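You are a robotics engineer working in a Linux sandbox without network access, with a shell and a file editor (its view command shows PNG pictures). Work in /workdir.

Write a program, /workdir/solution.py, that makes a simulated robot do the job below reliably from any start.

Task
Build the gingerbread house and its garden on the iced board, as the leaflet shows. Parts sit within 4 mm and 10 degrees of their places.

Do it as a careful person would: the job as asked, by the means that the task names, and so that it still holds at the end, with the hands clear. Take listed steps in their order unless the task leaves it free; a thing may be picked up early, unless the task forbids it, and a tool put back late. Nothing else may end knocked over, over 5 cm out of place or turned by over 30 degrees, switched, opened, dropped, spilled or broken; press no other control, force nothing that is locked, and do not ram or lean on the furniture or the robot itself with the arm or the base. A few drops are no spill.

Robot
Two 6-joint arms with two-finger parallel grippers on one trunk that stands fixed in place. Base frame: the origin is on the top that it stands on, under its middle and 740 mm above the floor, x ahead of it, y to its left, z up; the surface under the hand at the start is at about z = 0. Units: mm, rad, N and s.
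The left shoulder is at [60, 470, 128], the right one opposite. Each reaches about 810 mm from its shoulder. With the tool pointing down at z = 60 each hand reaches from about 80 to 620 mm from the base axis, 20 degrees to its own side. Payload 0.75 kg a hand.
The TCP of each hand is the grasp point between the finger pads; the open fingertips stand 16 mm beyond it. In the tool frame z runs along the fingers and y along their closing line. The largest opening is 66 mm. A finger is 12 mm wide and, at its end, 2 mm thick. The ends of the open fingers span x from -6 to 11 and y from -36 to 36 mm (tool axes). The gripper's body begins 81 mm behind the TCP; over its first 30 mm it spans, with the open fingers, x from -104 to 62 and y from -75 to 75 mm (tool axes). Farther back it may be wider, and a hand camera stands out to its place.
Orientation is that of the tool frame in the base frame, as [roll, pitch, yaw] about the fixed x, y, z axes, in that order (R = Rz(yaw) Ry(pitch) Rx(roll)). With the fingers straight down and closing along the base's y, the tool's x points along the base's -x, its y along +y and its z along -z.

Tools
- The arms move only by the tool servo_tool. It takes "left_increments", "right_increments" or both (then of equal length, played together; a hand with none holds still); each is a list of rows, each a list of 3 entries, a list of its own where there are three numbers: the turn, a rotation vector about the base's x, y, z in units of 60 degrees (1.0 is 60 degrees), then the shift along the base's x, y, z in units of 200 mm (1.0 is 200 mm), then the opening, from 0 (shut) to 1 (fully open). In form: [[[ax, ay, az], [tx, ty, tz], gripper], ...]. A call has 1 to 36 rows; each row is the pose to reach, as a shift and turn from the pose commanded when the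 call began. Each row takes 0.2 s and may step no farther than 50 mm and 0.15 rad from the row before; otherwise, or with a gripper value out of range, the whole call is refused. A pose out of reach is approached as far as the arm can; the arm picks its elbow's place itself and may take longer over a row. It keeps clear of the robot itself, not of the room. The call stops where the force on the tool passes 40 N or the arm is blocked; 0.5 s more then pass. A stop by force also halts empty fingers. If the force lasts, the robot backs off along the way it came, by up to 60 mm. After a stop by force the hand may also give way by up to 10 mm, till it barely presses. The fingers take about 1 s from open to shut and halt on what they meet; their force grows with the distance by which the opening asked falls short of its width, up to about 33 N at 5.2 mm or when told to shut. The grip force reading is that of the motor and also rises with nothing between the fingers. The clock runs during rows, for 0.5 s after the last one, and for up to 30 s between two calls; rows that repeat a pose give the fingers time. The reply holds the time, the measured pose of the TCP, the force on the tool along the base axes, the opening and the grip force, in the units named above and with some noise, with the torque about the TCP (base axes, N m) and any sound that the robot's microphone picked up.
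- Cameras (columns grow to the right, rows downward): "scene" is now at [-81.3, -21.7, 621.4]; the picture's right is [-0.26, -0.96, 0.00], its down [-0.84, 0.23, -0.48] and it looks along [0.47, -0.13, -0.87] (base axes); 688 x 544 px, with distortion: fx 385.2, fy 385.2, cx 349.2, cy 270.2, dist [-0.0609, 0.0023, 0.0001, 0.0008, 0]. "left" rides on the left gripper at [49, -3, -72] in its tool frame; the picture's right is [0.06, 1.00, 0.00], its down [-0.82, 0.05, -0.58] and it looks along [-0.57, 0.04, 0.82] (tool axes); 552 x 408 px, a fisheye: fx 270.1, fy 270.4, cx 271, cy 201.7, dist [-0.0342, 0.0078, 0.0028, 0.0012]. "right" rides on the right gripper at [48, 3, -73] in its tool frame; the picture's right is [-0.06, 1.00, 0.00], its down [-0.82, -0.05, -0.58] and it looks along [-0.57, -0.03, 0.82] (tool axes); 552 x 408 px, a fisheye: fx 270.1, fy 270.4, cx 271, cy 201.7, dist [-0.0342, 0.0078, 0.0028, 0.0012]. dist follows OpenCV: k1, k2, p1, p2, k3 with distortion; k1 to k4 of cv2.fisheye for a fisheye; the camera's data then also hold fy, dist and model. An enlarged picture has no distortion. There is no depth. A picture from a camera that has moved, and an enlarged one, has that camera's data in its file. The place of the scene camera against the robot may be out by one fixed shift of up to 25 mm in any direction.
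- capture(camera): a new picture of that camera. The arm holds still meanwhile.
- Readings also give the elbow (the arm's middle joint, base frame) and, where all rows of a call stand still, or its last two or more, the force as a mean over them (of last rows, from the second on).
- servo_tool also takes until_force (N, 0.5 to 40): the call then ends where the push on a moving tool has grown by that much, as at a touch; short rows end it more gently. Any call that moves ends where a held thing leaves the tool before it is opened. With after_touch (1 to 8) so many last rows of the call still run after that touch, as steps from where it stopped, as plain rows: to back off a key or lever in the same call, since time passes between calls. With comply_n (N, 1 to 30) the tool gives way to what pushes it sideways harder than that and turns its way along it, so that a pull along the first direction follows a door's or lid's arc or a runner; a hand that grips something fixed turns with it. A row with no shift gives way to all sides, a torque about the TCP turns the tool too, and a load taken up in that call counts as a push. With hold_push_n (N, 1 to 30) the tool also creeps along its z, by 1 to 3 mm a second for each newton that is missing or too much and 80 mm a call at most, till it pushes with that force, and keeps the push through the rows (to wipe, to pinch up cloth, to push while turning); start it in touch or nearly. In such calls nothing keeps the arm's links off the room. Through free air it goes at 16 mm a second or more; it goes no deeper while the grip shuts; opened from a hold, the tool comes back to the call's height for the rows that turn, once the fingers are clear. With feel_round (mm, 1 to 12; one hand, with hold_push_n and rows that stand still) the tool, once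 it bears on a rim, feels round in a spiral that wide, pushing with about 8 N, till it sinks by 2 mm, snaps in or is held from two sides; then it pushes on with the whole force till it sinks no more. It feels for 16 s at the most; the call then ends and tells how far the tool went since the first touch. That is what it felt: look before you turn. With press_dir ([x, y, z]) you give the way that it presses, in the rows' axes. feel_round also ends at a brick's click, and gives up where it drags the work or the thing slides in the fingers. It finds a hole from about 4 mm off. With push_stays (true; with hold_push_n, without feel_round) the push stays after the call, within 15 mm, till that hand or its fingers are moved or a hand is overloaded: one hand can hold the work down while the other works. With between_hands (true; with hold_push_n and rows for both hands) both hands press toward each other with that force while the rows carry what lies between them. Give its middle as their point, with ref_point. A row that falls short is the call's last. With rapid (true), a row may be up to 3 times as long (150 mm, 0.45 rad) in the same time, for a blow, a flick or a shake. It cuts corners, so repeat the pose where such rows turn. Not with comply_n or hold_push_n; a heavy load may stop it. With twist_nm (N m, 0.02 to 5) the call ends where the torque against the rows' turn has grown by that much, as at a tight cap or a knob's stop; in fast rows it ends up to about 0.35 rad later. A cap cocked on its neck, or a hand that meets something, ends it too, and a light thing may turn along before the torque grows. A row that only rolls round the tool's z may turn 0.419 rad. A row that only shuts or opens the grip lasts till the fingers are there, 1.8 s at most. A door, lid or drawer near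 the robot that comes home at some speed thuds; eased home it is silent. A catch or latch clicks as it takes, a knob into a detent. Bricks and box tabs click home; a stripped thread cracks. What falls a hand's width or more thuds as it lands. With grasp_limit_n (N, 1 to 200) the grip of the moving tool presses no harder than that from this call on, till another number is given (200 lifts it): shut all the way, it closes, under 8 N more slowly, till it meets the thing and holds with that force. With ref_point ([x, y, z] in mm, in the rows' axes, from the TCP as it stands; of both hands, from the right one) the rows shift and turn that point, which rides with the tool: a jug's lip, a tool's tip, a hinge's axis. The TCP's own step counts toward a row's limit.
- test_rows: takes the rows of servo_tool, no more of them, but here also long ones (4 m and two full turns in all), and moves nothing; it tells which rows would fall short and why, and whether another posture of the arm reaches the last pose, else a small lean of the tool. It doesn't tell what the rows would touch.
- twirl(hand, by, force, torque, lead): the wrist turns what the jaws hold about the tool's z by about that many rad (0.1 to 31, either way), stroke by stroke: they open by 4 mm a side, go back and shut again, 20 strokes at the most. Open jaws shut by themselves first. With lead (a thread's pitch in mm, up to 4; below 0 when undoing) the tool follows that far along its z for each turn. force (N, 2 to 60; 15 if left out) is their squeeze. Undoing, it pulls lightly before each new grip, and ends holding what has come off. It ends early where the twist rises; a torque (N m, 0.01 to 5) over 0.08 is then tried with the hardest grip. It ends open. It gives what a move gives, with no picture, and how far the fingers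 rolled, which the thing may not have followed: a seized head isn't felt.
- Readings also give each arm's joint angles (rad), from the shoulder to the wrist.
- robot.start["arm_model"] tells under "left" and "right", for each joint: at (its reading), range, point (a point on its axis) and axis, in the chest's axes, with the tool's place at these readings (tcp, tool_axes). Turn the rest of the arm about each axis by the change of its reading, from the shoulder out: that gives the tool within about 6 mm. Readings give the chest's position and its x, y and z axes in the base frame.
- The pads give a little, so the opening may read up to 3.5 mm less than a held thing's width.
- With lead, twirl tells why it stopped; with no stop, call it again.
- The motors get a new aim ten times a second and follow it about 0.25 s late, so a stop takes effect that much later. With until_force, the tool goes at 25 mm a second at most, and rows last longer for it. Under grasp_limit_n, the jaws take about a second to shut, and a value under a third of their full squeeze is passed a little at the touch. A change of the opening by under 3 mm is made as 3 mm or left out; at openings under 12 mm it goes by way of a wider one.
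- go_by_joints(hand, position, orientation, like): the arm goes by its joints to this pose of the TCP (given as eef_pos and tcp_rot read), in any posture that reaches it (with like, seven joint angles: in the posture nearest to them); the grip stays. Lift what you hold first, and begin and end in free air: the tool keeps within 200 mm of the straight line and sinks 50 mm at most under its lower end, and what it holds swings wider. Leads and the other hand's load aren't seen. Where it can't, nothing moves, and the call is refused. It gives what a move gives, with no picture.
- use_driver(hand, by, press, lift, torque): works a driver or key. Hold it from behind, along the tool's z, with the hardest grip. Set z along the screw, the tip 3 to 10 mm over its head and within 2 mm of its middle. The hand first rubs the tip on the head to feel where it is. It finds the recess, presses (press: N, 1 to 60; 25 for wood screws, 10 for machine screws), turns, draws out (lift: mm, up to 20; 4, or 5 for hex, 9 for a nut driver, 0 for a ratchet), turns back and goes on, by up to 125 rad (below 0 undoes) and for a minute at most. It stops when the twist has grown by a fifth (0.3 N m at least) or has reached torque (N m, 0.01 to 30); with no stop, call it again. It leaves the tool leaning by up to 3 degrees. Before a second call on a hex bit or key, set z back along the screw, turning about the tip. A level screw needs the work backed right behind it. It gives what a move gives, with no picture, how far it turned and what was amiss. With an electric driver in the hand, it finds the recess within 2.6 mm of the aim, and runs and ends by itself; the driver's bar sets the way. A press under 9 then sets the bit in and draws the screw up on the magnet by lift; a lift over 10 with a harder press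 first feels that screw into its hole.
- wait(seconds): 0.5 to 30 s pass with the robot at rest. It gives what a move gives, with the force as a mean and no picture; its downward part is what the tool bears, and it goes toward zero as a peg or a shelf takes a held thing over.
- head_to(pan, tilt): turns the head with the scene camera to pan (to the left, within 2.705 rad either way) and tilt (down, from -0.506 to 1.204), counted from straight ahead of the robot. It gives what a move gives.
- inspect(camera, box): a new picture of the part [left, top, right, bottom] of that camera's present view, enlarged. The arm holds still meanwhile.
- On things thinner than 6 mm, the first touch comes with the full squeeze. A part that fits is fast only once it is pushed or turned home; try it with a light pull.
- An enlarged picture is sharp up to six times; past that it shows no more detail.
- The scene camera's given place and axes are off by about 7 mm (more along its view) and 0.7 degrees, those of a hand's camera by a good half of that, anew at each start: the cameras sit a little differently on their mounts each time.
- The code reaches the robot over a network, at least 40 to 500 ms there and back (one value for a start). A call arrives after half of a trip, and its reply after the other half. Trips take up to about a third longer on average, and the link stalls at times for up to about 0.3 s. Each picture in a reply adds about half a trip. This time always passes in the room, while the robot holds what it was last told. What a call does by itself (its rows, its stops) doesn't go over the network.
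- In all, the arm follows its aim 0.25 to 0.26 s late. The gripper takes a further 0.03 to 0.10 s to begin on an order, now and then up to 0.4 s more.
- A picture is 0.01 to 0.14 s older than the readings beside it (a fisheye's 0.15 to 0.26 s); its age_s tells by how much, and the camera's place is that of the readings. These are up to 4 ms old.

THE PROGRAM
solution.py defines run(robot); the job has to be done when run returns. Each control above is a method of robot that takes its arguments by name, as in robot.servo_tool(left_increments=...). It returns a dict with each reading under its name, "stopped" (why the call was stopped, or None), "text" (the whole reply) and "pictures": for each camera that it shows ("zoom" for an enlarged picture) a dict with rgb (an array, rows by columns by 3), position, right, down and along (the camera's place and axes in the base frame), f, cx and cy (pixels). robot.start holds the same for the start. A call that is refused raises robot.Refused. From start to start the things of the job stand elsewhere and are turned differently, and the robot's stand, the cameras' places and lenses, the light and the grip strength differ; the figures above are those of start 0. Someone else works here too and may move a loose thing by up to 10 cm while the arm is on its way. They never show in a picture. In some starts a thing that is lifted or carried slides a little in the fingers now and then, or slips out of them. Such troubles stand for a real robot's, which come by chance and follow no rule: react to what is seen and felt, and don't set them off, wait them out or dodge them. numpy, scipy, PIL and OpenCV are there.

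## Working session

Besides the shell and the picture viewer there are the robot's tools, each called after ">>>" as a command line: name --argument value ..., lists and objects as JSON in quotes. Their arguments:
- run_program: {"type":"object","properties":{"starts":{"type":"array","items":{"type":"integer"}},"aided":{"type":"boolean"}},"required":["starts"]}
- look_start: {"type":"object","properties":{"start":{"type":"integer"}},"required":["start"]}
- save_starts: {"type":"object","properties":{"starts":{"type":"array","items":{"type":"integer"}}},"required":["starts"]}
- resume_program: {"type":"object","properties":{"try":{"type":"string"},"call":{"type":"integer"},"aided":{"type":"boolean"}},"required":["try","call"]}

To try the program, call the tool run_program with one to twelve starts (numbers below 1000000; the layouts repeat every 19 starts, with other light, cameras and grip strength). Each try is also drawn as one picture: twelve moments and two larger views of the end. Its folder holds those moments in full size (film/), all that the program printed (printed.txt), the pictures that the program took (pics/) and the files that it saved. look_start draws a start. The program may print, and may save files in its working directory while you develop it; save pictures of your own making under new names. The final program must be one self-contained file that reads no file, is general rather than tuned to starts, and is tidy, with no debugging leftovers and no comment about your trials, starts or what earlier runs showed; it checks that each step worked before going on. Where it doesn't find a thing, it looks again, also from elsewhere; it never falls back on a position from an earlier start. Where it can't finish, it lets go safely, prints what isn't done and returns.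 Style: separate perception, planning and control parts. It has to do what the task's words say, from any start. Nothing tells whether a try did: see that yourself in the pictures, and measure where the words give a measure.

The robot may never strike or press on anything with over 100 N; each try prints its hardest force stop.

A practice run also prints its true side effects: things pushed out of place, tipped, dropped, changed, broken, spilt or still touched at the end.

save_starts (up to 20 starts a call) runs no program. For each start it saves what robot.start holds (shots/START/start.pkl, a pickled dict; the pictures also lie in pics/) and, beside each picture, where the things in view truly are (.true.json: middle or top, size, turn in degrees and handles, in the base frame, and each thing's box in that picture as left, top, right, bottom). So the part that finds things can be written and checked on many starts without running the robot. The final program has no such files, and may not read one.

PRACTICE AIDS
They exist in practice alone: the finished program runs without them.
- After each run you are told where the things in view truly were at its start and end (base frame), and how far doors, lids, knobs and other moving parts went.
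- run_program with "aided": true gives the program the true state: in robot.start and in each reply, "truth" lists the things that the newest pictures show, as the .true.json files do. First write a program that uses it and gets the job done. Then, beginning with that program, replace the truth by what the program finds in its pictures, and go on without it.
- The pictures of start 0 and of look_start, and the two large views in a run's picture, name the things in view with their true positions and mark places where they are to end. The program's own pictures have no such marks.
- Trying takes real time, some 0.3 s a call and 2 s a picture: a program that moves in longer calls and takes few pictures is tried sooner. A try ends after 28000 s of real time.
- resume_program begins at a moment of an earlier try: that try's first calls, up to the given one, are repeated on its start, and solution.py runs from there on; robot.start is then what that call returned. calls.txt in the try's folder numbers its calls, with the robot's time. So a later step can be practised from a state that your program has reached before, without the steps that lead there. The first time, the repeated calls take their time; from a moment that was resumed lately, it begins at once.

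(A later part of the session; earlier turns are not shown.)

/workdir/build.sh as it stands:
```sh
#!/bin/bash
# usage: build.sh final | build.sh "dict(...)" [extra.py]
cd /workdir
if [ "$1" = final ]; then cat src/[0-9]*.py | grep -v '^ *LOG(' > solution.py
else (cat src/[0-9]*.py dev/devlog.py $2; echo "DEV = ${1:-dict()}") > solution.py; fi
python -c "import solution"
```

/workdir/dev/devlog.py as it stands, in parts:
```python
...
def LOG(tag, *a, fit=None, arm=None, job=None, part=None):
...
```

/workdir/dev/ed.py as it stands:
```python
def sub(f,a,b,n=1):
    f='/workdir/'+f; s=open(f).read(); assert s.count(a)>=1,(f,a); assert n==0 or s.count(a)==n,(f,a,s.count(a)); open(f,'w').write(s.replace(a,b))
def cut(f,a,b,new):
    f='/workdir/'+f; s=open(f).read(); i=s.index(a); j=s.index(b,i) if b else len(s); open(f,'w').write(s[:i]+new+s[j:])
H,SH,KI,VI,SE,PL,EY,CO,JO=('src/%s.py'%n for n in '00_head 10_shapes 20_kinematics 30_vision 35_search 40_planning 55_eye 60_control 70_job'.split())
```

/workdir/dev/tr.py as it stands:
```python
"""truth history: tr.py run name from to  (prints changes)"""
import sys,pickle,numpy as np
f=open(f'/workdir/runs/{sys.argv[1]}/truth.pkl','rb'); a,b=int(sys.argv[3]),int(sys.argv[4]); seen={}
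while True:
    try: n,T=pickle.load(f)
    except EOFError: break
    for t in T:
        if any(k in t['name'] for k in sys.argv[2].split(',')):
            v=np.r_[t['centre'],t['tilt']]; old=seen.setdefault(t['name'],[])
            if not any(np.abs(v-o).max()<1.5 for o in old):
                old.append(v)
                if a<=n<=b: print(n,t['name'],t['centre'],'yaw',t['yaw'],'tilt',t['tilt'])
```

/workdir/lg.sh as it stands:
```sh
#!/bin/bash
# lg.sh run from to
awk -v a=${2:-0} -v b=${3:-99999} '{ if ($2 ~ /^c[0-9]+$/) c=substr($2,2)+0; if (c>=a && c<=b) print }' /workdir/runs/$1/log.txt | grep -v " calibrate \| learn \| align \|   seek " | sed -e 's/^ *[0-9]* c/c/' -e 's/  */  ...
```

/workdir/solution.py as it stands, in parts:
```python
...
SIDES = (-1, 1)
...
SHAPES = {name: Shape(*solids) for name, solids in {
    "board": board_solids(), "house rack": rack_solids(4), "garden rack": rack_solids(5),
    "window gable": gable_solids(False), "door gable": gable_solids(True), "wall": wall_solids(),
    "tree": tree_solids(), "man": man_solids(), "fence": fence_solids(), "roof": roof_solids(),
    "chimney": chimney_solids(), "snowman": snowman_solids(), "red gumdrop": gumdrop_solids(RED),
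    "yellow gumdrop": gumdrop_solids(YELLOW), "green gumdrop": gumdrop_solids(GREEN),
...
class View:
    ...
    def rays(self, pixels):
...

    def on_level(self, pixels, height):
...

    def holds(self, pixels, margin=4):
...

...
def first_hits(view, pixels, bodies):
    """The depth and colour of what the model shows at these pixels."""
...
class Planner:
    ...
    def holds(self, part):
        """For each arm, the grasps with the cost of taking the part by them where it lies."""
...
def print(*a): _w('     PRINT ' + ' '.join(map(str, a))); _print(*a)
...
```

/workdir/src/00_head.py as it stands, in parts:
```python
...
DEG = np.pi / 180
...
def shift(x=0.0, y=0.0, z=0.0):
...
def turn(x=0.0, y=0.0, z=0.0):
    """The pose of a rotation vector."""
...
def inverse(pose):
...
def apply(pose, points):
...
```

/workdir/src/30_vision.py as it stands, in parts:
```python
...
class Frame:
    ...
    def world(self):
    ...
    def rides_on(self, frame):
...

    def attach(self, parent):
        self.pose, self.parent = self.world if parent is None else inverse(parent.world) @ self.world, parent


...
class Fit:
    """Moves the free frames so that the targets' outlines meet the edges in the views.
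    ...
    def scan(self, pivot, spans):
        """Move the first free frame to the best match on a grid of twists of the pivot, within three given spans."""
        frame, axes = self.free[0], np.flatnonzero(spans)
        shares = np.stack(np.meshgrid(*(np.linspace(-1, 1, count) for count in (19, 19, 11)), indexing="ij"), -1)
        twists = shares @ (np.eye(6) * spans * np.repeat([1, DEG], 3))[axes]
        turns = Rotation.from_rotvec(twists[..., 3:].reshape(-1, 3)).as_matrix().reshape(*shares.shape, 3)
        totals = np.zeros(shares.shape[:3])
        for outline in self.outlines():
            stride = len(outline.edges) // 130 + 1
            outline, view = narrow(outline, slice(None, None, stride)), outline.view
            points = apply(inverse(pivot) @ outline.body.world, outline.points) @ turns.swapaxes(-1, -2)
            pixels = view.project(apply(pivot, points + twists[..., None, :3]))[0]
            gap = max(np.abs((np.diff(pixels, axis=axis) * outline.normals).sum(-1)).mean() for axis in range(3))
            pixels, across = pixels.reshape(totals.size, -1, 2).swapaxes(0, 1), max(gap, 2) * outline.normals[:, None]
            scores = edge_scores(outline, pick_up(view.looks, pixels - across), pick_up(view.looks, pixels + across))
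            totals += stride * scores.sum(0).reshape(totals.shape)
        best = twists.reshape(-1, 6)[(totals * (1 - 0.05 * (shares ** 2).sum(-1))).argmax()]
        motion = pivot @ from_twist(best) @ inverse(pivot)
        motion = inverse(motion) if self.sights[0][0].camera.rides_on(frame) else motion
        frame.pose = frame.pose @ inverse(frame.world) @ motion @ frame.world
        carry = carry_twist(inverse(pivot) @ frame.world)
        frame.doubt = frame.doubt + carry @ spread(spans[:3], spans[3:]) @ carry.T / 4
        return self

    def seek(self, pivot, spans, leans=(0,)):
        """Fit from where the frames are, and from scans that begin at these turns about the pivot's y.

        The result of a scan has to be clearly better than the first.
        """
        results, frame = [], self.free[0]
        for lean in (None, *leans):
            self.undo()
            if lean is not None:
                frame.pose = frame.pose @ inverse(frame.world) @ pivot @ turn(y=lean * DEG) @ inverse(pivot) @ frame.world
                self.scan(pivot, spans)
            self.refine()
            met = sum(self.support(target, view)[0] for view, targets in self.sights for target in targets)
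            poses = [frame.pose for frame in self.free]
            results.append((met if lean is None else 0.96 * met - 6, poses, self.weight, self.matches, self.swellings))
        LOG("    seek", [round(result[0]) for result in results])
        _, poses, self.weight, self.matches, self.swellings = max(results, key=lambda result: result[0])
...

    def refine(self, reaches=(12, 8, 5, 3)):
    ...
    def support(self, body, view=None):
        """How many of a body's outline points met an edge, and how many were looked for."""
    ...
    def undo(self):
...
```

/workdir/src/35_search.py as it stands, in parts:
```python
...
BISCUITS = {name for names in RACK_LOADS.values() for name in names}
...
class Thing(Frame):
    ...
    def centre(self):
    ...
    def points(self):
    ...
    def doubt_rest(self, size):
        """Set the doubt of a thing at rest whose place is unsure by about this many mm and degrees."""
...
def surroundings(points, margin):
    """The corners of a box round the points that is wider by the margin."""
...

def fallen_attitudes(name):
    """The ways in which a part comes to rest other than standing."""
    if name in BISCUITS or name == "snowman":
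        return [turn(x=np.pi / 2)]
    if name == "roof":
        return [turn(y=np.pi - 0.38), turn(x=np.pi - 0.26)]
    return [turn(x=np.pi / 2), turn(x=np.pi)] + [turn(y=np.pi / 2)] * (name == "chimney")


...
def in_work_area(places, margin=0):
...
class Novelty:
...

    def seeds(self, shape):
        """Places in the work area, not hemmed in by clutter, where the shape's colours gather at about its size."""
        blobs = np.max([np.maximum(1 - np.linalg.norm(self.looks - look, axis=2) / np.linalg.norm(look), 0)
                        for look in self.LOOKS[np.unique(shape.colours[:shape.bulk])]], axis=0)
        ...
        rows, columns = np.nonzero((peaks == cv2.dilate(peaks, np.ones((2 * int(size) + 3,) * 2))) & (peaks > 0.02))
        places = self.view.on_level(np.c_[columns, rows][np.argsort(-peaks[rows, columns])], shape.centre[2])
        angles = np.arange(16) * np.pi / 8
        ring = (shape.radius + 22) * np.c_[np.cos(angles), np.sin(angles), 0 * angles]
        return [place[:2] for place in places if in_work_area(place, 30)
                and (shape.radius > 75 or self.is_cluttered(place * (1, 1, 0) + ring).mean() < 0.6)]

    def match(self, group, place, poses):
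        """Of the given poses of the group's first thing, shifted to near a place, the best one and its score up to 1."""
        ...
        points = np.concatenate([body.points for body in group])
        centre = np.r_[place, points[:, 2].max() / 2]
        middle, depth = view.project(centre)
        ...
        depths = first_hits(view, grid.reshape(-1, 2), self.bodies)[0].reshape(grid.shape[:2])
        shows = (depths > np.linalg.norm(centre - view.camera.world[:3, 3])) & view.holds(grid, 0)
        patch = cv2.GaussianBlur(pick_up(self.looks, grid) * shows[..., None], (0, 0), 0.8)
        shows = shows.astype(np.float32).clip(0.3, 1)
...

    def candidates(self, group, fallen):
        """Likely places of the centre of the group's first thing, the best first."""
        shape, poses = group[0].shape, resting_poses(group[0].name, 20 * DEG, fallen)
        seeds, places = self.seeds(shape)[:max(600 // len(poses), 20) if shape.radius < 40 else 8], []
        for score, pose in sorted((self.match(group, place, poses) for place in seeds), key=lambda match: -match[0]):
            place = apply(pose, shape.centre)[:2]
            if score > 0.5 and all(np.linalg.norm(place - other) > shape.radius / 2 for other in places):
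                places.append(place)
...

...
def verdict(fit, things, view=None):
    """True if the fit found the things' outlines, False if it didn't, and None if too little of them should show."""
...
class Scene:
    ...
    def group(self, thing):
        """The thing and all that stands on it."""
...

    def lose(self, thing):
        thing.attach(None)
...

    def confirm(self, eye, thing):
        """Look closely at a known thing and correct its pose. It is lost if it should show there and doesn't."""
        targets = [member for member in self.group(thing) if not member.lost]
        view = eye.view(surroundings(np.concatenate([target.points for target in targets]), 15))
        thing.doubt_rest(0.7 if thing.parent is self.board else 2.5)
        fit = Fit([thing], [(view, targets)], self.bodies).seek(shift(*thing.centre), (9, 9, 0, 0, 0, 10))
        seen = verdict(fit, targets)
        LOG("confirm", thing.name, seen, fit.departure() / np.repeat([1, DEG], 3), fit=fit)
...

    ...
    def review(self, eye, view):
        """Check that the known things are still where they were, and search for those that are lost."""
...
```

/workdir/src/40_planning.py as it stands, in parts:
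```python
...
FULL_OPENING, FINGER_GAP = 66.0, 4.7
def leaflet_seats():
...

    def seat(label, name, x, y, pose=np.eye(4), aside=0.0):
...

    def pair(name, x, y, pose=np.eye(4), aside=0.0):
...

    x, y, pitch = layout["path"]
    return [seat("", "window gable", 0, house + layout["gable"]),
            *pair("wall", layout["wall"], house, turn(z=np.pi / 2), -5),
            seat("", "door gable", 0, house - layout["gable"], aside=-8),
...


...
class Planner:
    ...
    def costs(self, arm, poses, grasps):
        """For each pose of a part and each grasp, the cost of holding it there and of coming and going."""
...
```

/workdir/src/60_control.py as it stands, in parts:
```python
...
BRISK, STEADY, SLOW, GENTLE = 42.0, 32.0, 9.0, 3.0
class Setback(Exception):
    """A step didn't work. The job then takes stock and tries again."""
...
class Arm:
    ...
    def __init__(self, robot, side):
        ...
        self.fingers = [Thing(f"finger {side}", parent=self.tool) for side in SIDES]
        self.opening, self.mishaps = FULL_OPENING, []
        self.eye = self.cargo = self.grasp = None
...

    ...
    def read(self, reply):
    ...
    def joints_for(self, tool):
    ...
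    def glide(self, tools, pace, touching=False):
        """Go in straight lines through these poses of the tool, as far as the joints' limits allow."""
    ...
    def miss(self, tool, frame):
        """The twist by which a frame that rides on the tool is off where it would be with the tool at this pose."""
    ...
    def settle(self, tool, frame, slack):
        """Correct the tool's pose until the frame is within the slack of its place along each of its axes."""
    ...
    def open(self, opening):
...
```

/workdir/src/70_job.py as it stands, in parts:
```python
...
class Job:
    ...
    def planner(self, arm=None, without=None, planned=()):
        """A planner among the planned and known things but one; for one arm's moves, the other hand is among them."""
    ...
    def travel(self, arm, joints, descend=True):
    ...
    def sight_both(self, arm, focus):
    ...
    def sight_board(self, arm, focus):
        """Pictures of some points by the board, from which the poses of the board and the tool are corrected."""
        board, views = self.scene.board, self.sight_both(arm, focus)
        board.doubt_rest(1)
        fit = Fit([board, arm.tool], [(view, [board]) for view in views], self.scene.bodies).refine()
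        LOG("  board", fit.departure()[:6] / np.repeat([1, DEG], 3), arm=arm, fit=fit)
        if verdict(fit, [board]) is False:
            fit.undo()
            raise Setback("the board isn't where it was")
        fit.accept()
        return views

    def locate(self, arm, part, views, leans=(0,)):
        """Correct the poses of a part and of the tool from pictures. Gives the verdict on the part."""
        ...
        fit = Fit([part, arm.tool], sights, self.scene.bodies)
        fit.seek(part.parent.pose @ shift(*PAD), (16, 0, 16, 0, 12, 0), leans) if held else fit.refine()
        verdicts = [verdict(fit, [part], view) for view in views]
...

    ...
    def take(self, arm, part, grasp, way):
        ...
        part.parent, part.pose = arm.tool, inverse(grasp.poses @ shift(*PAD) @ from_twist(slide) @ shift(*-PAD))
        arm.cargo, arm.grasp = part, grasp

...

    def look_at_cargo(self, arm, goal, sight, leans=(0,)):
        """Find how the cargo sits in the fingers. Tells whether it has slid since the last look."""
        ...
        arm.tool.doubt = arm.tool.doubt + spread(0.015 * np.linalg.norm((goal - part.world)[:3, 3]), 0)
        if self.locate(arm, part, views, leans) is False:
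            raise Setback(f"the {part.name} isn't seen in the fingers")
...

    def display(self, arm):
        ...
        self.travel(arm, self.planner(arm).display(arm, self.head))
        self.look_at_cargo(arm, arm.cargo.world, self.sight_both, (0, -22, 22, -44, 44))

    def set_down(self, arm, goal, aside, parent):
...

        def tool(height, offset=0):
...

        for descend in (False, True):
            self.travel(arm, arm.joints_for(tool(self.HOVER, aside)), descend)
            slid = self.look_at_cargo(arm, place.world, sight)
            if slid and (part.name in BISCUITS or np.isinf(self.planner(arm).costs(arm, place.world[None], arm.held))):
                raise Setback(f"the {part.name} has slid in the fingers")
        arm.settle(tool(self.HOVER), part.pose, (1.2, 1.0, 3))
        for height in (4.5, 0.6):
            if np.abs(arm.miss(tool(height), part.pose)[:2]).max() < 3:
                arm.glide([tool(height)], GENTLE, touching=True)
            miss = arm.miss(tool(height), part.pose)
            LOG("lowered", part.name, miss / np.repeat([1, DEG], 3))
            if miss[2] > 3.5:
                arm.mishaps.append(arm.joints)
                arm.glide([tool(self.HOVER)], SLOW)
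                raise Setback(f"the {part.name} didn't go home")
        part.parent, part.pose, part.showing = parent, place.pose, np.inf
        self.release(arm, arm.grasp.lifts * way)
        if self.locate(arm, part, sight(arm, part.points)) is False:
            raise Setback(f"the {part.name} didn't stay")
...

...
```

```bash
cd /workdir; for r in 018_start7 019_start20 019_start28 019_start33; do echo == $r; ./lg.sh $r 0 9999 190 | grep -v " board \| agreement\| confirm\| examine" | grep -B7 -A3 "PRINT.*\(slid\|go home\)" | grep "plan\|locate\|lowered\|PRINT\|gripped" | sed 's/corr \[[^]]*\]//'; done; ./lg.sh 014_start7 110 125 200; ./lg.sh 019_start33 218 235 200
```

```text
== 018_start7
c196 plan chimney left seat 0.22 [-0. -1.6 41.2 -2. 2. 0.4] 30
c199 locate chimney True [-0.5 -1.3 -0. -0. -0. -0.5]  #85 173/179 ERR [-4.4 -0.5 -0.] tilt 0/0
c201 gripped chimney 30.70 33.60 [0.2 0. 1.2 0.2 -0.1 0.2]
c205 locate chimney True [0.7 0.8 1. -0.8 -0.6 -0.3]  #87 59/84 | 1/2 7/10 0/0 ERR [-1.3 0.6 1.1] tilt 1/0
c208 locate chimney True [0.5 -0.1 4.1 5.4 -1.1 -1.1]  #89 77/86 | 0/0 6/16 0/0 ERR [0.2 -1.9 4.9] tilt 5/1
 PRINT chimney: the chimney has slid in the fingers
c213 locate chimney True [0.1 -1.1 -3.2 -5.5 -0.3 -1.1]  #90 104/116 | 29/66 26/26 71/76 ERR [1. -1.3 0.4] tilt 52/50
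c213 plan chimney left seat 0.23 [0. -2.1 38.3 -2.1 2. 0.4] 30
c310 plan man right seat 0.94 [-7.3 -0. 64.2 3.1 0. 0.5] 30
c313 locate man True [-0.7 -1.3 -0.1 -0.8 -0.1 0.2]  #128 200/211 ERR [-0.6 2. -0.5] tilt 1/0
c315 gripped man 6.10 6.80 [1.1 -0. 0.1 0.1 0.1 0.2]
c320 locate man True [4.2 0.3 -2. 0.1 -3.1 -0.1]  #130 57/64 | 66/69 39/40 3/3 ERR [-1.3 -0. -0.2] tilt 3/4
 PRINT man: the man has slid in the fingers
c325 locate man True [3.2 -0. -2.7 0. -3.1 0.1]  #131 85/88 | 71/75 43/44 59/66 ERR [0.4 1.3 0.4] tilt 46/46
c325 plan man right hand 4.26 [-6.3 -0.2 70. 3.1 0. 0.4] 30
c487 gripped fence 5.80 6.80 [-0.8 -0.5 0.1 0. 0.2 0.1]
c492 locate fence True [-0.3 -0. 0.9 0.1 0.1 0.2]  #192 102/119 | 1/5 0/0 0/0 ERR [-2.7 0.9 0.2] tilt 1/0
c495 locate fence True [-0. 0. -0.7 0.1 0. -0.3]  #194 111/139 | 0/0 0/0 0/0 ERR [-1.2 1.4 3.] tilt 0/2
c498 lowered fence [-0.7 -0.8 1.8 0.1 -0. -0.]
c499 lowered fence [-0.3 -1. 5.6 -0. -0.1 0.1]
 PRINT left fence: the fence didn't go home
c505 locate fence True [4.5 -0.2 -3.9 -0.6 -11.4 -0.1]  #195 47/58 | 232/245 43/44 72/72 ERR [-0.7 0.3 -0.4] tilt 47/46
 PRINT left fence: the fence can't be brought there
== 019_start20
c367 locate man True [-0.7 -0.1 0. -0.1 -0. 0.]  #126 151/155 ERR [-1.4 -1.4 -0.3] tilt 0/0
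c369 gripped man 5.80 6.80 [1.4 0.2 2.1 -0.1 0.4 0.1]
c375 locate man True [0.7 0. 0.3 -0.1 -0.1 0.1]  #128 61/64 | 48/48 43/43 3/3 ERR [1.1 -0.2 -0.3] tilt 0/0
c379 locate man True [0.3 -0.1 -0.2 -0.1 -0.2 -0.1]  #130 70/81 | 117/119 13/14 0/0 ERR [1. -0.1 -0.2] tilt 0/0
c380 lowered man [0.8 -0.5 4.6 0.1 -0.1 -0.2]
 PRINT man: the man didn't go home
c387 locate man True [-0.6 0. 0.2 -0.1 0.5 -0.]  #131 57/61 | 112/112 47/48 80/80 ERR [-1.2 0.2 -1.3] tilt 46/46
c387 plan man right seat 1.42 [-4.1 -0.2 63.1 -3.1 -0. -0.3] 30
== 019_start28
c334 locate chimney True [-0.8 -0.7 0.1 -0. 0. 0.2]  #111 185/210 ERR [-3.7 -1. 0.1] tilt 0/0
c336 gripped chimney 32.00 33.60 [0.6 0.9 -0.8 0.1 -0.1 -0.]
c341 locate chimney True [0.1 1.7 -3.2 -4.3 -0.4 -1.1]  #113 88/133 | 0/0 0/0 0/0 ERR [0.3 2.2 -1.3] tilt 4/0
c345 locate chimney True [-0.4 3.1 1. 4.3 0.4 0.7]  #115 95/123 | 0/0 0/0 0/0 ERR [-1.1 3.4 -1.4] tilt 4/4
c348 lowered chimney [1. -0.1 4.1 0.3 -0.4 -0.1]
 PRINT chimney: the chimney didn't go home
c355 locate chimney True [-0.4 -3. 1. -0.4 -0. -0.3]  #116 112/154 | 65/97 69/70 40/41 ERR [0.1 0.3 0.4] tilt 0/0
c355 plan chimney left seat 2.24 [0.8 -9.3 41.5 -1.8 1.8 0.7] 30
== 019_start33
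c291 locate tree True [-0.1 -0.8 0.1 -0.3 0.2 0.7]  #102 84/89 ERR [0.3 -0.4 -0.8] tilt 0/0
c293 gripped tree 6.00 6.80 [-1.3 0. 0.9 -0.2 -0. 0.2]
c299 locate tree True [-0.5 -0.7 -0. -0.4 -0. 0.5]  #104 52/54 | 183/196 13/16 35/35 ERR [-0.7 -2. -2.7] tilt 0/0
c303 locate tree True [0.1 0.1 -0. 0. 0.2 -0.5]  #106 83/86 | 274/284 0/0 17/23 ERR [0.4 -0.6 0.1] tilt 0/0
c306 lowered tree [1.1 -1. 4.5 -0.3 -0.2 0.2]
 PRINT left tree: the tree didn't go home
c313 locate tree True [0.6 -0.1 -4.8 0.1 -0.6 -0.4]  #107 63/64 | 437/453 47/47 71/71 ERR [1.8 -2.9 -0.7] tilt 46/46
c313 plan tree right seat 1.53 [2.6 0.2 73.5 -0. 3. 0.] 40
c113 board [0. -0. 0. 0. 0. 0.] corr [0.3 -1.6 -0.1 0.3 -0. -0.2] #51 431/486 | 637/652
c113 locate wall False [-0.2 1.9 -0.2 1.5 0.2 3.4] corr [0.3 -1. -0.1 0.4 -0. -0.2] #52 6/120 | 19/83 0/0 0/17 ERR [-4.1 -3. 7.5] tilt 1/1
 PRINT left wall: the wall isn't seen in the fingers
c116 step left wall
c116 plan left wall left seat 0.00 [6.6 3.7 58.6 -0. -3.1 0.] 30
c120 board [0. -0.1 0.1 -0. -0. -0.] corr [0.1 -0.8 0.9 0.3 -0. -0.3] #53 430/492 | 635/654
c120 locate wall False [-0.2 1.5 -0.1 1.1 0.2 3.1] corr [0.1 -0.3 0.8 0.4 -0. -0.3] #54 5/115 | 17/79 0/0 18/18 ERR [-3.3 -3. 8.9] tilt 1/1
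 PRINT left wall: the wall isn't seen in the fingers
c121 !! stopped in row 11 (left hand): the held thing left the tool; the commanded pose is now the measured one heard: thud / stopped in row 11 (left hand): the held thing left the tool; the commanded
Traceback (most recent call last):
 File "solution.py", line 1967, in run
 else: DEV.get('run', _run)(R)
 ~~~~~~~~~~~~~~~~~~~~^^^
 File "solution.py", line 1884, in run
 missing = job.build()
 File "solution.py", line 1874, in build
 self.take_stock()
 ~~~~~~~~~~~~~~~^^
 File "solution.py", line 1677, in take_stock
 self.travel(arm, arm.home)
 ~~~~~~~~~~~^^^^^^^^^^^^^^^
 File "solution.py", line 1702, in travel
 arm.follow(legs[:None if descend else 2], STEADY if arm.cargo else BRISK)
 ~~~~~~~~~~^^^^^^^^^^^^^^^^^^^^^^^^^^^^^^^^^^^^^^^^^^^^^^^^^^^^^^^^^^^^^^^
 File "solution.py", line 1571, in follow
 self.send(commands[first:first + 36])
 ~~~~~~~~~^^^^^^^^^^^^^^^^^^^^^^^^^^^^
 File "solution.py", line 1544, in send
 raise Setback(f"the {self.side} arm was stopped: {reply['stopped'] or 'out of reach'}")
<run_path>.Setback: the left arm was stopped: stopped in row 11 (left hand): the held thing left the tool; the commanded pose is now the measured one

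 PRINT real 372 s, robot calls 342 s, cpu 31 s
c218 confirm roof True [0. -0. -0.1 -0. 0. -0.] #80 881/904
c221 locate roof True [-0.5 -0.2 0. -0. 0. 0.2] corr [-0.2 0.1 0.9 0.1 -0.1 -0.] #81 722/766 ERR [0.8 0.8 -0.1] tilt 0/0
c222 settle left [0.5 0.5 -1.2 0.2 0.1 0.4]
c223 gripped roof 16.50 18 [0.4 0.9 -0.6 0.1 0.1 0.4]
c226 !! stopped in row 9 (left hand): the held thing left the tool; the commanded pose is now the measured one stopped in row 9 (left hand): the held thing left the tool; the commanded pose is now the
 PRINT right roof: the left arm was stopped: stopped in row 9 (left hand): the held thing left the tool; the commanded pose is now the measured one
c231 examine roof [205. 147.] 0.97 0.97 #82 885/909
c231 step right roof
c231 plan roof right seat 0.31 [3.7 -3.7 25.7 -2.6 1.1 0.8] 30
c232 confirm roof True [-0.1 0. -0.1 -0. -0. -0.] #83 884/905
c235 locate roof True [0.7 0.1 0.1 -0. -0.1 -0.] corr [0.9 0.4 1.1 -0.2 -0.1 0.1] #84 736/778 ERR [1.7 0.5 -0.2] tilt 0/0
```

```bash
cd /workdir; grep -n "slipped" runs/014_start4/log.txt; ./lg.sh 014_start4 0 9999 170 | grep -B6 -A4 "slipped" | head -40; ls runs/014_start7; grep -n "^12[01]\b" runs/014_start7/calls.txt | cut -c1-200; python dev/tr.py 019_start37 gable,wall 150 260 | head -30
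```

```text
142:     PRINT left roof: the roof slipped out
154:     PRINT left roof: the roof slipped out
c148 step left roof
c148 plan left roof left seat 0.13 [-8. -0. 23.3 3.1 0. 0.7] 30
c149 confirm roof True [0. 0.1 0.1 0. 0. -0.] #64 877/902
c151 locate roof True [0.1 0.4 0. -0. -0. -0.1] corr [-0.3 0.2 0.9 0. -0. -0.] #65 120/136 ERR [0.7 1.9 0.2] tilt 0/0
c152 settle left [-0.5 -0.6 -1.1 -0.1 -0.2 0.1]
c153 gripped roof 14.30 18 [-0.3 -1.2 -0.5 0. -0. 0.1]
 PRINT left roof: the roof slipped out
c158 examine roof [421. -623.] 0.87 0.02 #66 14/882
c159 examine roof [288. -515.] 0.81 0.00 #67 0/889
c160 examine roof [441. -502.] 0.55 0.02 #68 18/880
c160 step left roof
c160 plan left roof left seat 0.13 [8. 0. 23.3 -0. -2.7 -0.] 30
c161 confirm roof True [-0.1 -0.1 0.1 0. 0. 0.] #69 879/919
c163 locate roof True [0.2 -0.4 0.1 0. -0. -0.1] corr [-0.4 0.2 1.1 0. 0. -0.] #70 578/619 ERR [-0.1 -1.7 0.2] tilt 0/0
c164 settle left [0.3 -0.4 0.1 0. -0.2 0.2]
c165 gripped roof 14.10 18 [0.4 -0.3 1.3 -0.1 0.1 0.2]
 PRINT left roof: the roof slipped out
c170 examine roof [421. -623.] 0.87 0.02 #71 15/882
c171 examine roof [288. -513.] 0.81 0.00 #72 0/890
c172 examine roof [323. 563.] 0.73 0.02 #73 14/889
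c173 examine roof [441. -502.] 0.56 0.02 #74 14/878
calls.txt
film
film.png
fits
log.txt
moves.pkl
pics
printed.txt
solution.py
state
truth.pkl
120:120 224.4 s inspect
121:121 228.2 s servo_tool
152 gingerbread wall [411.0, 5.0, 54.0] yaw 0.0 tilt 2
156 gingerbread wall [414.0, 6.0, 54.0] yaw 0.0 tilt 1
157 window gable [461.0, -39.0, 66.0] yaw -91.0 tilt 4
157 gingerbread wall [416.0, 4.0, 58.0] yaw 0.0 tilt 2
158 window gable [473.0, -39.0, 65.0] yaw -90.0 tilt 18
158 gingerbread wall [414.0, 6.0, 45.0] yaw 0.0 tilt 1
174 gingerbread wall [387.0, 219.0, 60.0] yaw -87.0 tilt 1
175 gingerbread wall [411.0, 135.0, 147.0] yaw 140.0 tilt 52
176 gingerbread wall [396.0, -39.0, 195.0] yaw 0.0 tilt 0
180 gingerbread wall [410.0, -81.0, 56.0] yaw 0.0 tilt 0
181 gingerbread wall [410.0, -80.0, 54.0] yaw 0.0 tilt 0
184 gingerbread wall [415.0, -81.0, 56.0] yaw 0.0 tilt 0
185 gingerbread wall [414.0, -81.0, 47.0] yaw 0.0 tilt 0
186 gingerbread wall [415.0, -82.0, 44.0] yaw 0.0 tilt 0
201 door gable [426.0, 223.0, 82.0] yaw -87.0 tilt 0
202 door gable [361.0, -32.0, 177.0] yaw -89.0 tilt 0
206 door gable [363.0, -38.0, 79.0] yaw -90.0 tilt 1
210 door gable [371.0, -38.0, 78.0] yaw -90.0 tilt 1
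211 door gable [371.0, -38.0, 67.0] yaw -90.0 tilt 1
239 door gable [355.0, -38.0, 64.0] yaw -90.0 tilt 19
239 gingerbread wall [414.0, -4.0, 44.0] yaw 0.0 tilt 21
```

```bash
cd /workdir; cp -r src src_bak2; cd dev; (time python rp.py all '019_*' > /tmp/rp_old.txt) 2>&1 | grep real; tail -1 /tmp/rp_old.txt; grep -c held /tmp/rp_old.txt; cd ..; cat > /tmp/e1.py <<'EOF'
exec(open('/workdir/dev/ed.py').read())
sub(VI,'''            met = sum(self.support(target, view)[0] for view, targets in self.sights for target in targets)
            poses = [frame.pose for frame in self.free]
            results.append((met if lean is None else 0.96 * met - 6, poses, self.weight, self.matches, self.swellings))
''','''            met, sought = np.sum([self.support(target, view) for view, targets in self.sights for target in targets], 0)
            score = 2 * met - sought - (lean is not None) * (7 + 0.05 * met)
            results.append((score, [frame.pose for frame in self.free], self.weight, self.matches, self.swellings))
''')
EOF
python /tmp/e1.py; cd dev; python rp.py all '019_*' > /tmp/rp_new.txt; diff <(grep held /tmp/rp_old.txt | sed 's/\] \[[-0-9, ]*\]/]/') <(grep held /tmp/rp_new.txt| sed 's/\] \[[-0-9, ]*\]/]/') | grep '^[<>]' | sort -k2,2 -s | sed 's/  */ /g'
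```

```text
real	3m19.155s
n 734 quantiles [[0.66, 0.79, 0.95], [0.62, 0.8, 0.96]]
385
< 019_24:046 wall held True [ 0.1 0.1 0.3 0.1 -0.2 0.1] 56/67 0/0 ERR [-0.7 0.1 0.6] tilt 0/1
> 019_24:046 wall held True [-0.7 -0.3 -3.3 0. -1.9 0.3] 64/72 0/0 ERR [-2.5 -0.2 -3. ] tilt 2/1
< 019_24:053 wall held True [ 1.7 0.5 -1.9 0.3 -1.3 -0.2] 90/121 16/19 ERR [-0.8 -0.4 -0.1] tilt 3/6
> 019_24:053 wall held True [-1.6 0.5 -3.7 0.4 0.6 -0.1] 97/122 16/19 ERR [-3. 0.4 -1.7] tilt 1/6
< 019_25:089 chimney held True [ 1.7 -0. -0.6 -0.4 -1.1 -0.9] 84/97 32/66 ERR [-0.1 -0.3 -0.3] tilt 1/0
> 019_25:089 chimney held True [ 2.1 -0.1 -0.9 -0.4 -1. -1.2] 87/97 42/68 ERR [ 0.2 -0.2 -0.6] tilt 1/0
< 019_29:080 roof held True [-0.3 -0.2 -3.8 0.4 0.8 -0.1] 153/235 353/389 ERR [-1.9 -3. -0.6] tilt 39/39
> 019_29:080 roof held True [-0.7 -0.2 -5. 0.4 0.8 -0.2] 176/219 352/377 ERR [-2.2 -3.5 -0.8] tilt 39/39
< 019_29:091 chimney held True [-1.3 0. -2.6 -0. 1.9 -0.6] 99/110 35/65 ERR [-0.9 0.5 -0.1] tilt 46/45
> 019_29:091 chimney held True [-1.7 0.1 -2.8 0.1 1.9 -0.9] 102/109 45/64 ERR [-1.3 0.6 -0.2] tilt 46/45
< 019_29:099 chimney held True [-3.4 0.1 -0.9 0.3 4.4 -0.1] 98/114 40/60 ERR [-1. 0.4 -0.6] tilt 46/45
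> 019_29:099 chimney held True [-3.7 0.1 -0.9 0.3 4.6 -0.3] 97/111 52/63 ERR [-1.3 0.6 -0.7] tilt 46/45
< 019_33:210 fence held True [-1. 0.1 -1.5 0.1 0.5 0.1] 72/100 108/131 ERR [0.3 0.6 0. ] tilt 0/1
> 019_33:210 fence held True [-0.8 -0.2 -3.1 -0.3 -0.6 0.1] 71/95 120/130 ERR [ 0.1 0.2 -1.4] tilt 1/1
< 019_37:056 wall held True [ 0.4 -0.2 -0.9 -0.2 0.6 0. ] 108/125 13/13 ERR [-3.3 0.8 3.5] tilt 1/1
> 019_37:056 wall held True [ 2.6 -0. -6. 0. -1.3 0. ] 115/117 16/17 ERR [-0.3 0.8 -0.3] tilt 1/1
< 019_37:058 wall held True [ 0.2 0. -0.1 0. -0.3 0. ] 105/121 0/0 ERR [-1.8 0.7 4.9] tilt 0/2
> 019_37:058 wall held True [ 2.9 0. -4.7 0.1 -2.5 0. ] 107/110 0/0 ERR [-0.2 0.7 0.3] tilt 2/2
< 019_37:061 wall held True [ 0.7 0. -0.1 -0. 0. -0. ] 119/131 23/26 ERR [-2. 0.2 1. ] tilt 1/1
> 019_37:061 wall held True [ 2.2 0. -1.6 -0. -1.3 -0. ] 125/128 25/27 ERR [-0.9 0.3 -0.2] tilt 1/1
```

```bash
cd /workdir; ./lg.sh 019_start24 95 150 170 | grep -v "agreement\|confirm\|examine\| board " | sed 's/corr \[[^]]*\]//' | head -32; cd dev; python rp.py pic 019_start24:46,53 >/dev/null
```

```text
c96 locate window gable True [0.1 0. -0.1 0. 0. 0.]  #37 91/113 | 386/405 24/24 48/49 ERR [-1.2 0.5 -0.5] tilt 0/1
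c97 settle left [-0.2 1. 0.1 0.1 0. -0.1]
c98 lowered window gable [-0.4 -0.4 -3.6 0.1 -0. 0.]
c99 lowered window gable [0.2 -0.2 -0.1 -0.1 0. 0.1]
c104 locate window gable True [0.9 0.5 0.3 0.6 -0. 0.2]  #39 103/123 | 456/466 39/41 41/44 ERR [-0.4 0.4 -0.8] tilt 1/0
c104 placed window gable [0.9 0.5 0.3 0.6 -0. 0.2]
c107 step left wall
c107 plan wall left seat 0.29 [-9.1 -0. 42.8 3. 0. 0.8] 40
c111 locate wall True [0.3 -0.4 0.1 -0.1 -0. -0.]  #42 147/163 ERR [0.1 -1.3 -1.] tilt 0/0
c112 settle left [0.7 0.6 -0.2 -0.3 0.2 0.2]
c113 gripped wall 5.50 6.80 [-0.8 -0.2 0.5 0.1 0. -0.3]
c119 locate wall True [-0.4 -0.5 0.4 -0.7 -0.1 -0.1]  #44 116/129 | 0/0 0/0 0/0 ERR [-0.4 0.6 -0.2] tilt 1/0
c123 locate wall True [0.1 0.1 0.3 0.1 -0.2 0.1]  #46 56/67 | 0/0 0/0 0/0 ERR [-0.7 0.1 0.6] tilt 0/1
c124 settle left [-0.8 -0.3 -1.1 0.2 0. 0.2]
c125 lowered wall [0.5 -0.4 -0.7 -0.1 -0. 0.3]
c126 lowered wall [0.5 -0.4 1.2 -0.1 -0.1 0.3]
c131 locate wall True [0.1 0. -0. 0.1 -0. 0.2]  #48 99/104 | 0/0 0/0 0/0 ERR [-0.4 0.3 -1.2] tilt 0/0
c131 placed wall [0.1 0. -0. 0.1 -0. 0.2]
c134 step right wall
c134 plan wall right seat 1.29 [30. -0. 55.7 -2.8 -0. 1.3] 30
c138 locate wall True [-1.2 -0.1 0.1 0.1 -0. 0.1]  #51 207/221 ERR [-1.5 -0.6 -1.] tilt 0/0
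c139 settle right [0. -0.1 -0.5 -0.1 -0. 0.1]
c140 gripped wall 5.00 6.80 [0.8 -1.3 0.5 0.1 -0.2 0.1]
c145 locate wall True [1.7 0.5 -1.9 0.3 -1.3 -0.2]  #53 90/121 | 16/19 0/0 0/0 ERR [-0.8 -0.4 -0.1] tilt 3/6
c149 locate wall True [0.1 0.2 -0.1 -0. -0.3 -0.3]  #55 103/114 | 12/14 0/0 0/0 ERR [-2. -0.6 -0.4] tilt 0/3
c150 settle right [0.5 -0.4 0.4 0.4 -0.1 0.2]
numpy/lib/_nanfunctions_impl.py:1617: RuntimeWarning: All-NaN slice encountered
  return fnb._ureduce(a,
```

View /workdir/v/a.png

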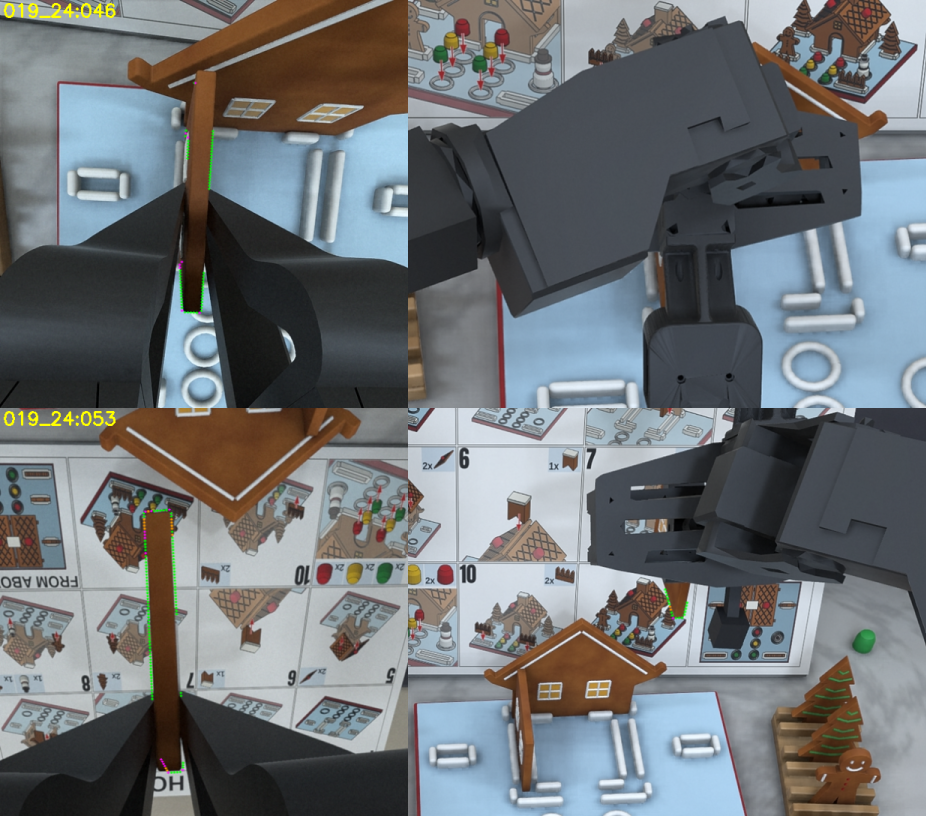

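```bash
cd /workdir; cat > /tmp/e2.py <<'EOF'
exec(open('/workdir/dev/ed.py').read())
sub(VI,'''    def seek(self, pivot, spans, leans=(0,)):
        """Fit from where the frames are, and from scans that begin at these turns about the pivot's y.

        The result of a scan has to be clearly better than the first.
        """''','''    def seek(self, pivot, spans, leans=(0,), margin=14):
        """Fit from where the frames are, and from scans that begin at these turns about the pivot's y.

        The result of a scan has to be better than the first by a margin of outline points.
        """''')
sub(VI,"(lean is not None) * (7 + 0.05 * met)","(lean is not None) * (margin + 0.05 * met)")
sub(VI,'''                frame.pose = frame.pose @ inverse(frame.world) @ pivot @ turn(y=lean * DEG) @ inverse(pivot) @ frame.world
''','''                frame.move(pivot @ turn(y=lean * DEG) @ inverse(pivot))
''')
sub(VI,'''        motion = inverse(motion) if self.sights[0][0].camera.rides_on(frame) else motion
        frame.pose = frame.pose @ inverse(frame.world) @ motion @ frame.world
''','''        frame.move(inverse(motion) if self.sights[0][0].camera.rides_on(frame) else motion)
''')
sub(VI,'''    def attach(self, parent):''','''    def move(self, motion):
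        """Apply a motion that is given in the world's axes."""
        self.pose = self.pose @ inverse(self.world) @ motion @ self.world

    def attach(self, parent):''')
sub(SE,'''        targets = [member for member in self.group(thing) if not member.lost]
        view = eye.view(surroundings(np.concatenate([target.points for target in targets]), 15))
        thing.doubt_rest(0.7 if thing.parent is self.board else 2.5)
        fit = Fit([thing], [(view, targets)], self.bodies).seek(shift(*thing.centre), (9, 9, 0, 0, 0, 10))
''','''        targets, slotted = self.members(thing), thing.name in BISCUITS and thing.parent is not None
        view = eye.view(surroundings(np.concatenate([target.points for target in targets]), 15 + 15 * slotted))
        thing.doubt_rest(0.7 if thing.parent is self.board else 2.5)
        fit = Fit([thing], [(view, targets)], self.bodies)
        if slotted:
            fit.seek(thing.world @ shift(z=2) @ turn(z=np.pi / 2), (3, 9, 0, 0, 7, 0), (0, -19, 19))
        else:
            fit.seek(shift(*thing.centre), (9, 9, 0, 0, 0, 10))
''')
sub(SE,'''    def lose(self, thing):''','''    def members(self, thing):
        return [member for member in self.group(thing) if not member.lost]

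    def suspect(self, place, radius):
        """Have the biscuits on the board near a place looked at closely in the next review."""
        for thing in self.members(self.board):
            if thing.name in BISCUITS and np.linalg.norm(thing.centre - place) < thing.shape.radius + radius:
                thing.showing = np.inf

    def lose(self, thing):''')
sub(PL,'''    return [seat("", "window gable", 0, house + layout["gable"]),
            *pair("wall", layout["wall"], house, turn(z=np.pi / 2), -5),''','''    return [seat("", "window gable", 0, house + layout["gable"], aside=5),
            *pair("wall", layout["wall"], house - 1.5, turn(z=np.pi / 2), -3.5),''')
sub(JO,'''        """Pictures of some points by the board, from which the poses of the board and the tool are corrected."""
        board, views = self.scene.board, self.sight_both(arm, focus)
        board.doubt_rest(1)
        fit = Fit([board, arm.tool], [(view, [board]) for view in views], self.scene.bodies).refine()
''','''        """Pictures of some points by the board, from which the poses of the board and the tool are corrected.

        High on the house, which hides the board there, the house counts too.
        """
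        board, views = self.scene.board, self.sight_both(arm, focus)
        targets = self.scene.members(board) if focus[:, 2].min() > 100 else [board]
        board.doubt_rest(1)
        fit = Fit([board, arm.tool], [(view, targets) for view in views], self.scene.bodies).refine()
''')
sub(JO,"if verdict(fit, [board]) is False:\n            fit.undo()\n            raise","if verdict(fit, targets) is False:\n            fit.undo()\n            raise")
sub(JO,"def locate(self, arm, part, views, leans=(0,)):","def locate(self, arm, part, views, **search):")
sub(JO,"(16, 0, 16, 0, 12, 0), leans) if held","(16, 0, 16, 0, 12, 0), **search) if held")
sub(JO,"def look_at_cargo(self, arm, goal, sight, leans=(0,)):","def look_at_cargo(self, arm, goal, sight, **search):")
sub(JO,"if self.locate(arm, part, views, leans) is False:","if self.locate(arm, part, views, **search) is False:")
sub(JO,"self.sight_both, (0, -22, 22, -44, 44))","self.sight_both, leans=(0, -22, 22, -44, 44), margin=7)\n        arm.displays += 1")
sub(JO,"arm.cargo, arm.grasp = part, grasp","arm.cargo, arm.grasp, arm.displays = part, grasp, 0")
sub(CO,"self.opening, self.mishaps = FULL_OPENING, []","self.opening, self.mishaps, self.displays = FULL_OPENING, [], 0")
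cut(JO,"        for descend in (False, True):","        part.parent, part.pose, part.showing = parent",'''        for descend in (False, True):
            self.travel(arm, arm.joints_for(tool(self.HOVER, aside)), descend)
            self.scene.suspect(apply(goal, part.shape.centre), part.shape.radius)
            slid = self.look_at_cargo(arm, place.world, sight, margin=7 + 8 * arm.displays)
            if slid and (part.name in BISCUITS or np.isinf(self.planner(arm).costs(arm, place.world[None], arm.held))):
                raise Setback(f"the {part.name} has slid in the fingers")
        along = aside @ goal[:3, 0] * goal[:3, 0]
        stages = tool(self.HOVER, along), tool(4.5, along), tool(0.6)
        arm.settle(stages[0], part.pose, (1.2, 1.0, 3))
        for before, stage in zip(stages, stages[1:]):
            if np.abs(arm.miss(before, part.pose)[:2]).max() < 3:
                arm.glide([stage], GENTLE, touching=True)
            LOG("lowered", part.name, arm.miss(stage, part.pose) / np.repeat([1, DEG], 3))
            if arm.miss(stage, part.pose)[2] > 3.5:
                arm.mishaps.append(arm.joints)
                arm.glide([stages[0]], SLOW)
                raise Setback(f"the {part.name} didn't go home")
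''')
EOF
python /tmp/e2.py; ./build.sh "dict()"; grep -n "tool(self.HOVER\|aside" src/70_job.py | head; ls /tmp/scene*.pkl | wc -l; cat dev/tr.py
```

```text
236:    def set_down(self, arm, goal, aside, parent):
246:            self.travel(arm, arm.joints_for(tool(self.HOVER, aside)), descend)
251:        along = aside @ goal[:3, 0] * goal[:3, 0]
252:        stages = tool(self.HOVER, along), tool(4.5, along), tool(0.6)
275:    def carry_out(self, part, plan, aside=np.zeros(3)):
291:            self.set_down(arm, plan.goal, board.pose[:3, :3] @ aside, board if plan.kind == "seat" else None)
415:        self.carry_out(*min(options, key=lambda option: option[1].cost), seat.aside)
19
"""truth history: tr.py run name from to  (prints changes)"""
import sys,pickle,numpy as np
f=open(f'/workdir/runs/{sys.argv[1]}/truth.pkl','rb'); a,b=int(sys.argv[3]),int(sys.argv[4]); seen={}
while True:
    try: n,T=pickle.load(f)
    except EOFError: break
    for t in T:
        if any(k in t['name'] for k in sys.argv[2].split(',')):
            v=np.r_[t['centre'],t['tilt']]; old=seen.setdefault(t['name'],[])
            if not any(np.abs(v-o).max()<1.5 for o in old):
                old.append(v)
                if a<=n<=b: print(n,t['name'],t['centre'],'yaw',t['yaw'],'tilt',t['tilt'])
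```

```bash
cd /workdir; cat > /tmp/e3.py <<'EOF'
exec(open('/workdir/dev/ed.py').read())
# search
sub(SE,'''    """The ways in which a part comes to rest other than standing."""
    if name in BISCUITS or name == "snowman":
        return [turn(x=np.pi / 2)]
    if name == "roof":
        return [turn(y=np.pi - 0.38), turn(x=np.pi - 0.26)]
    return [turn(x=np.pi / 2), turn(x=np.pi)] + [turn(y=np.pi / 2)] * (name == "chimney")
''','''    """The ways in which a part comes to rest after a fall, by itself or against something."""
    lying = turn(x=np.pi / 2)
    if name in BISCUITS:
        return [turn(x=lean * DEG) for lean in (0, 20, 55, 90, 120)] + [lying @ turn(z=side * 0.6) for side in SIDES]
    if name == "roof":
        return [np.eye(4), turn(x=0.4), turn(y=0.5), turn(y=1.0)]
    return [np.eye(4), lying] + [turn(y=np.pi / 2), turn(x=np.pi)] * (name == "chimney")
''')
sub(SE,'''    def seeds(self, shape):
        """Places in the work area, not hemmed in by clutter, where the shape's colours gather at about its size."""
''','''    def seeds(self, shape, fallen):
        """Places in the work area, not hemmed in by clutter, where the shape's colours gather at about its size.

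        A fallen thing that shows against a known one is taken to lie on something low.
        """
''')
sub(SE,'''        places = self.view.on_level(np.c_[columns, rows][np.argsort(-peaks[rows, columns])], shape.centre[2])
''','''        pixels = np.c_[columns, rows][np.argsort(-peaks[rows, columns])]
        floors = 14.0 * fallen * np.isfinite(first_hits(self.view, pixels, self.bodies)[0])
        places = np.c_[self.view.on_level(pixels, floors[:, None] + (8 if fallen else shape.centre[2]))[:, :2], floors]
''')
sub(SE,"return [place[:2] for place in places if in_work_area(place, 30)","return [place for place in places if in_work_area(place, 30)")
sub(SE,"centre = np.r_[place, points[:, 2].max() / 2]","centre = np.r_[place[:2], (place[2] + points[:, 2].max()) / 2]")
sub(SE,'''        shows = (depths > np.linalg.norm(centre - view.camera.world[:3, 3])) & view.holds(grid, 0)
''','''        eye = view.camera.world[:3, 3]
        low = eye[2] + depths * view.rays(grid)[..., 2] < place[2] + 10
        shows = ((depths > np.linalg.norm(centre - eye)) | low) & view.holds(grid, 0)
''')
sub(SE,'''        """Likely places of the centre of the group's first thing, the best first."""''','''        """Likely places under the centre of the group's first thing, the best first."""''')
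sub(SE,'''        seeds, places = self.seeds(shape)[:max(600 // len(poses), 20) if shape.radius < 40 else 8], []
        for score, pose in sorted((self.match(group, place, poses) for place in seeds), key=lambda match: -match[0]):
            place = apply(pose, shape.centre)[:2]
''','''        seeds, places = self.seeds(shape, fallen)[:max(600 // len(poses), 20) if shape.radius < 40 else 8], []
        for score, pose in sorted((self.match(group, place, poses) for place in seeds), key=lambda match: -match[0]):
            place = footing(shape, pose)
''')
sub(SE,'''def fallen_attitudes(name):''','''def footing(shape, pose):
    """The place under a thing's centre on which it rests."""
    return np.r_[apply(pose, shape.centre)[:2], apply(pose, shape.points)[:, 2].min()]


def fallen_attitudes(name):''')
EOF
sed -n '/def grounded/,/^def pixel_grid/p' src/35_search.py | head -8; python - <<'EOF'
import sys; sys.path.insert(0,'/workdir')
import solution as S
for n,s in S.SHAPES.items(): print(n,s.low.round(1),round(s.radius))
EOF
```

```text
def grounded(name, attitude):
    """The pose of a thing in this attitude on the top, with its centre over the origin."""
    shape = SHAPES[name]
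    return shift(*-apply(attitude, shape.centre)[:2], -apply(attitude, shape.points)[:, 2].min().round()) @ attitude


def fallen_attitudes(name):
    """The ways in which a part comes to rest other than standing."""
board [-132.  -115.     0.7] 175
house rack [-54.7 -76.7   0. ] 95
garden rack [-33.8 -97.7   0. ] 104
window gable [-73.8  -4.    0. ] 90
door gable [-73.8  -4.    0. ] 90
wall [-38.3  -4.    0. ] 49
tree [-24.6  -4.    0. ] 47
man [-24.5  -4.    0. ] 42
fence [-28.9  -4.    0. ] 35
roof [-40.9 -58.9   0. ] 72
chimney [-16.8 -11.9   0. ] 29
snowman [-12.5 -12.5   0. ] 29
red gumdrop [-8.9 -8.9  0. ] 15
yellow gumdrop [-8.9 -8.9  0. ] 15
green gumdrop [-8.9 -8.9  0. ] 15
finger -1 [-24.1 -28.6 -45. ] 40
finger 1 [-24.1   0.  -45. ] 40
hand [-104.  -75. -235.] 147
pedestal [-115. -115.    0.] 185
mast [-45. -45.   0.] 307
```

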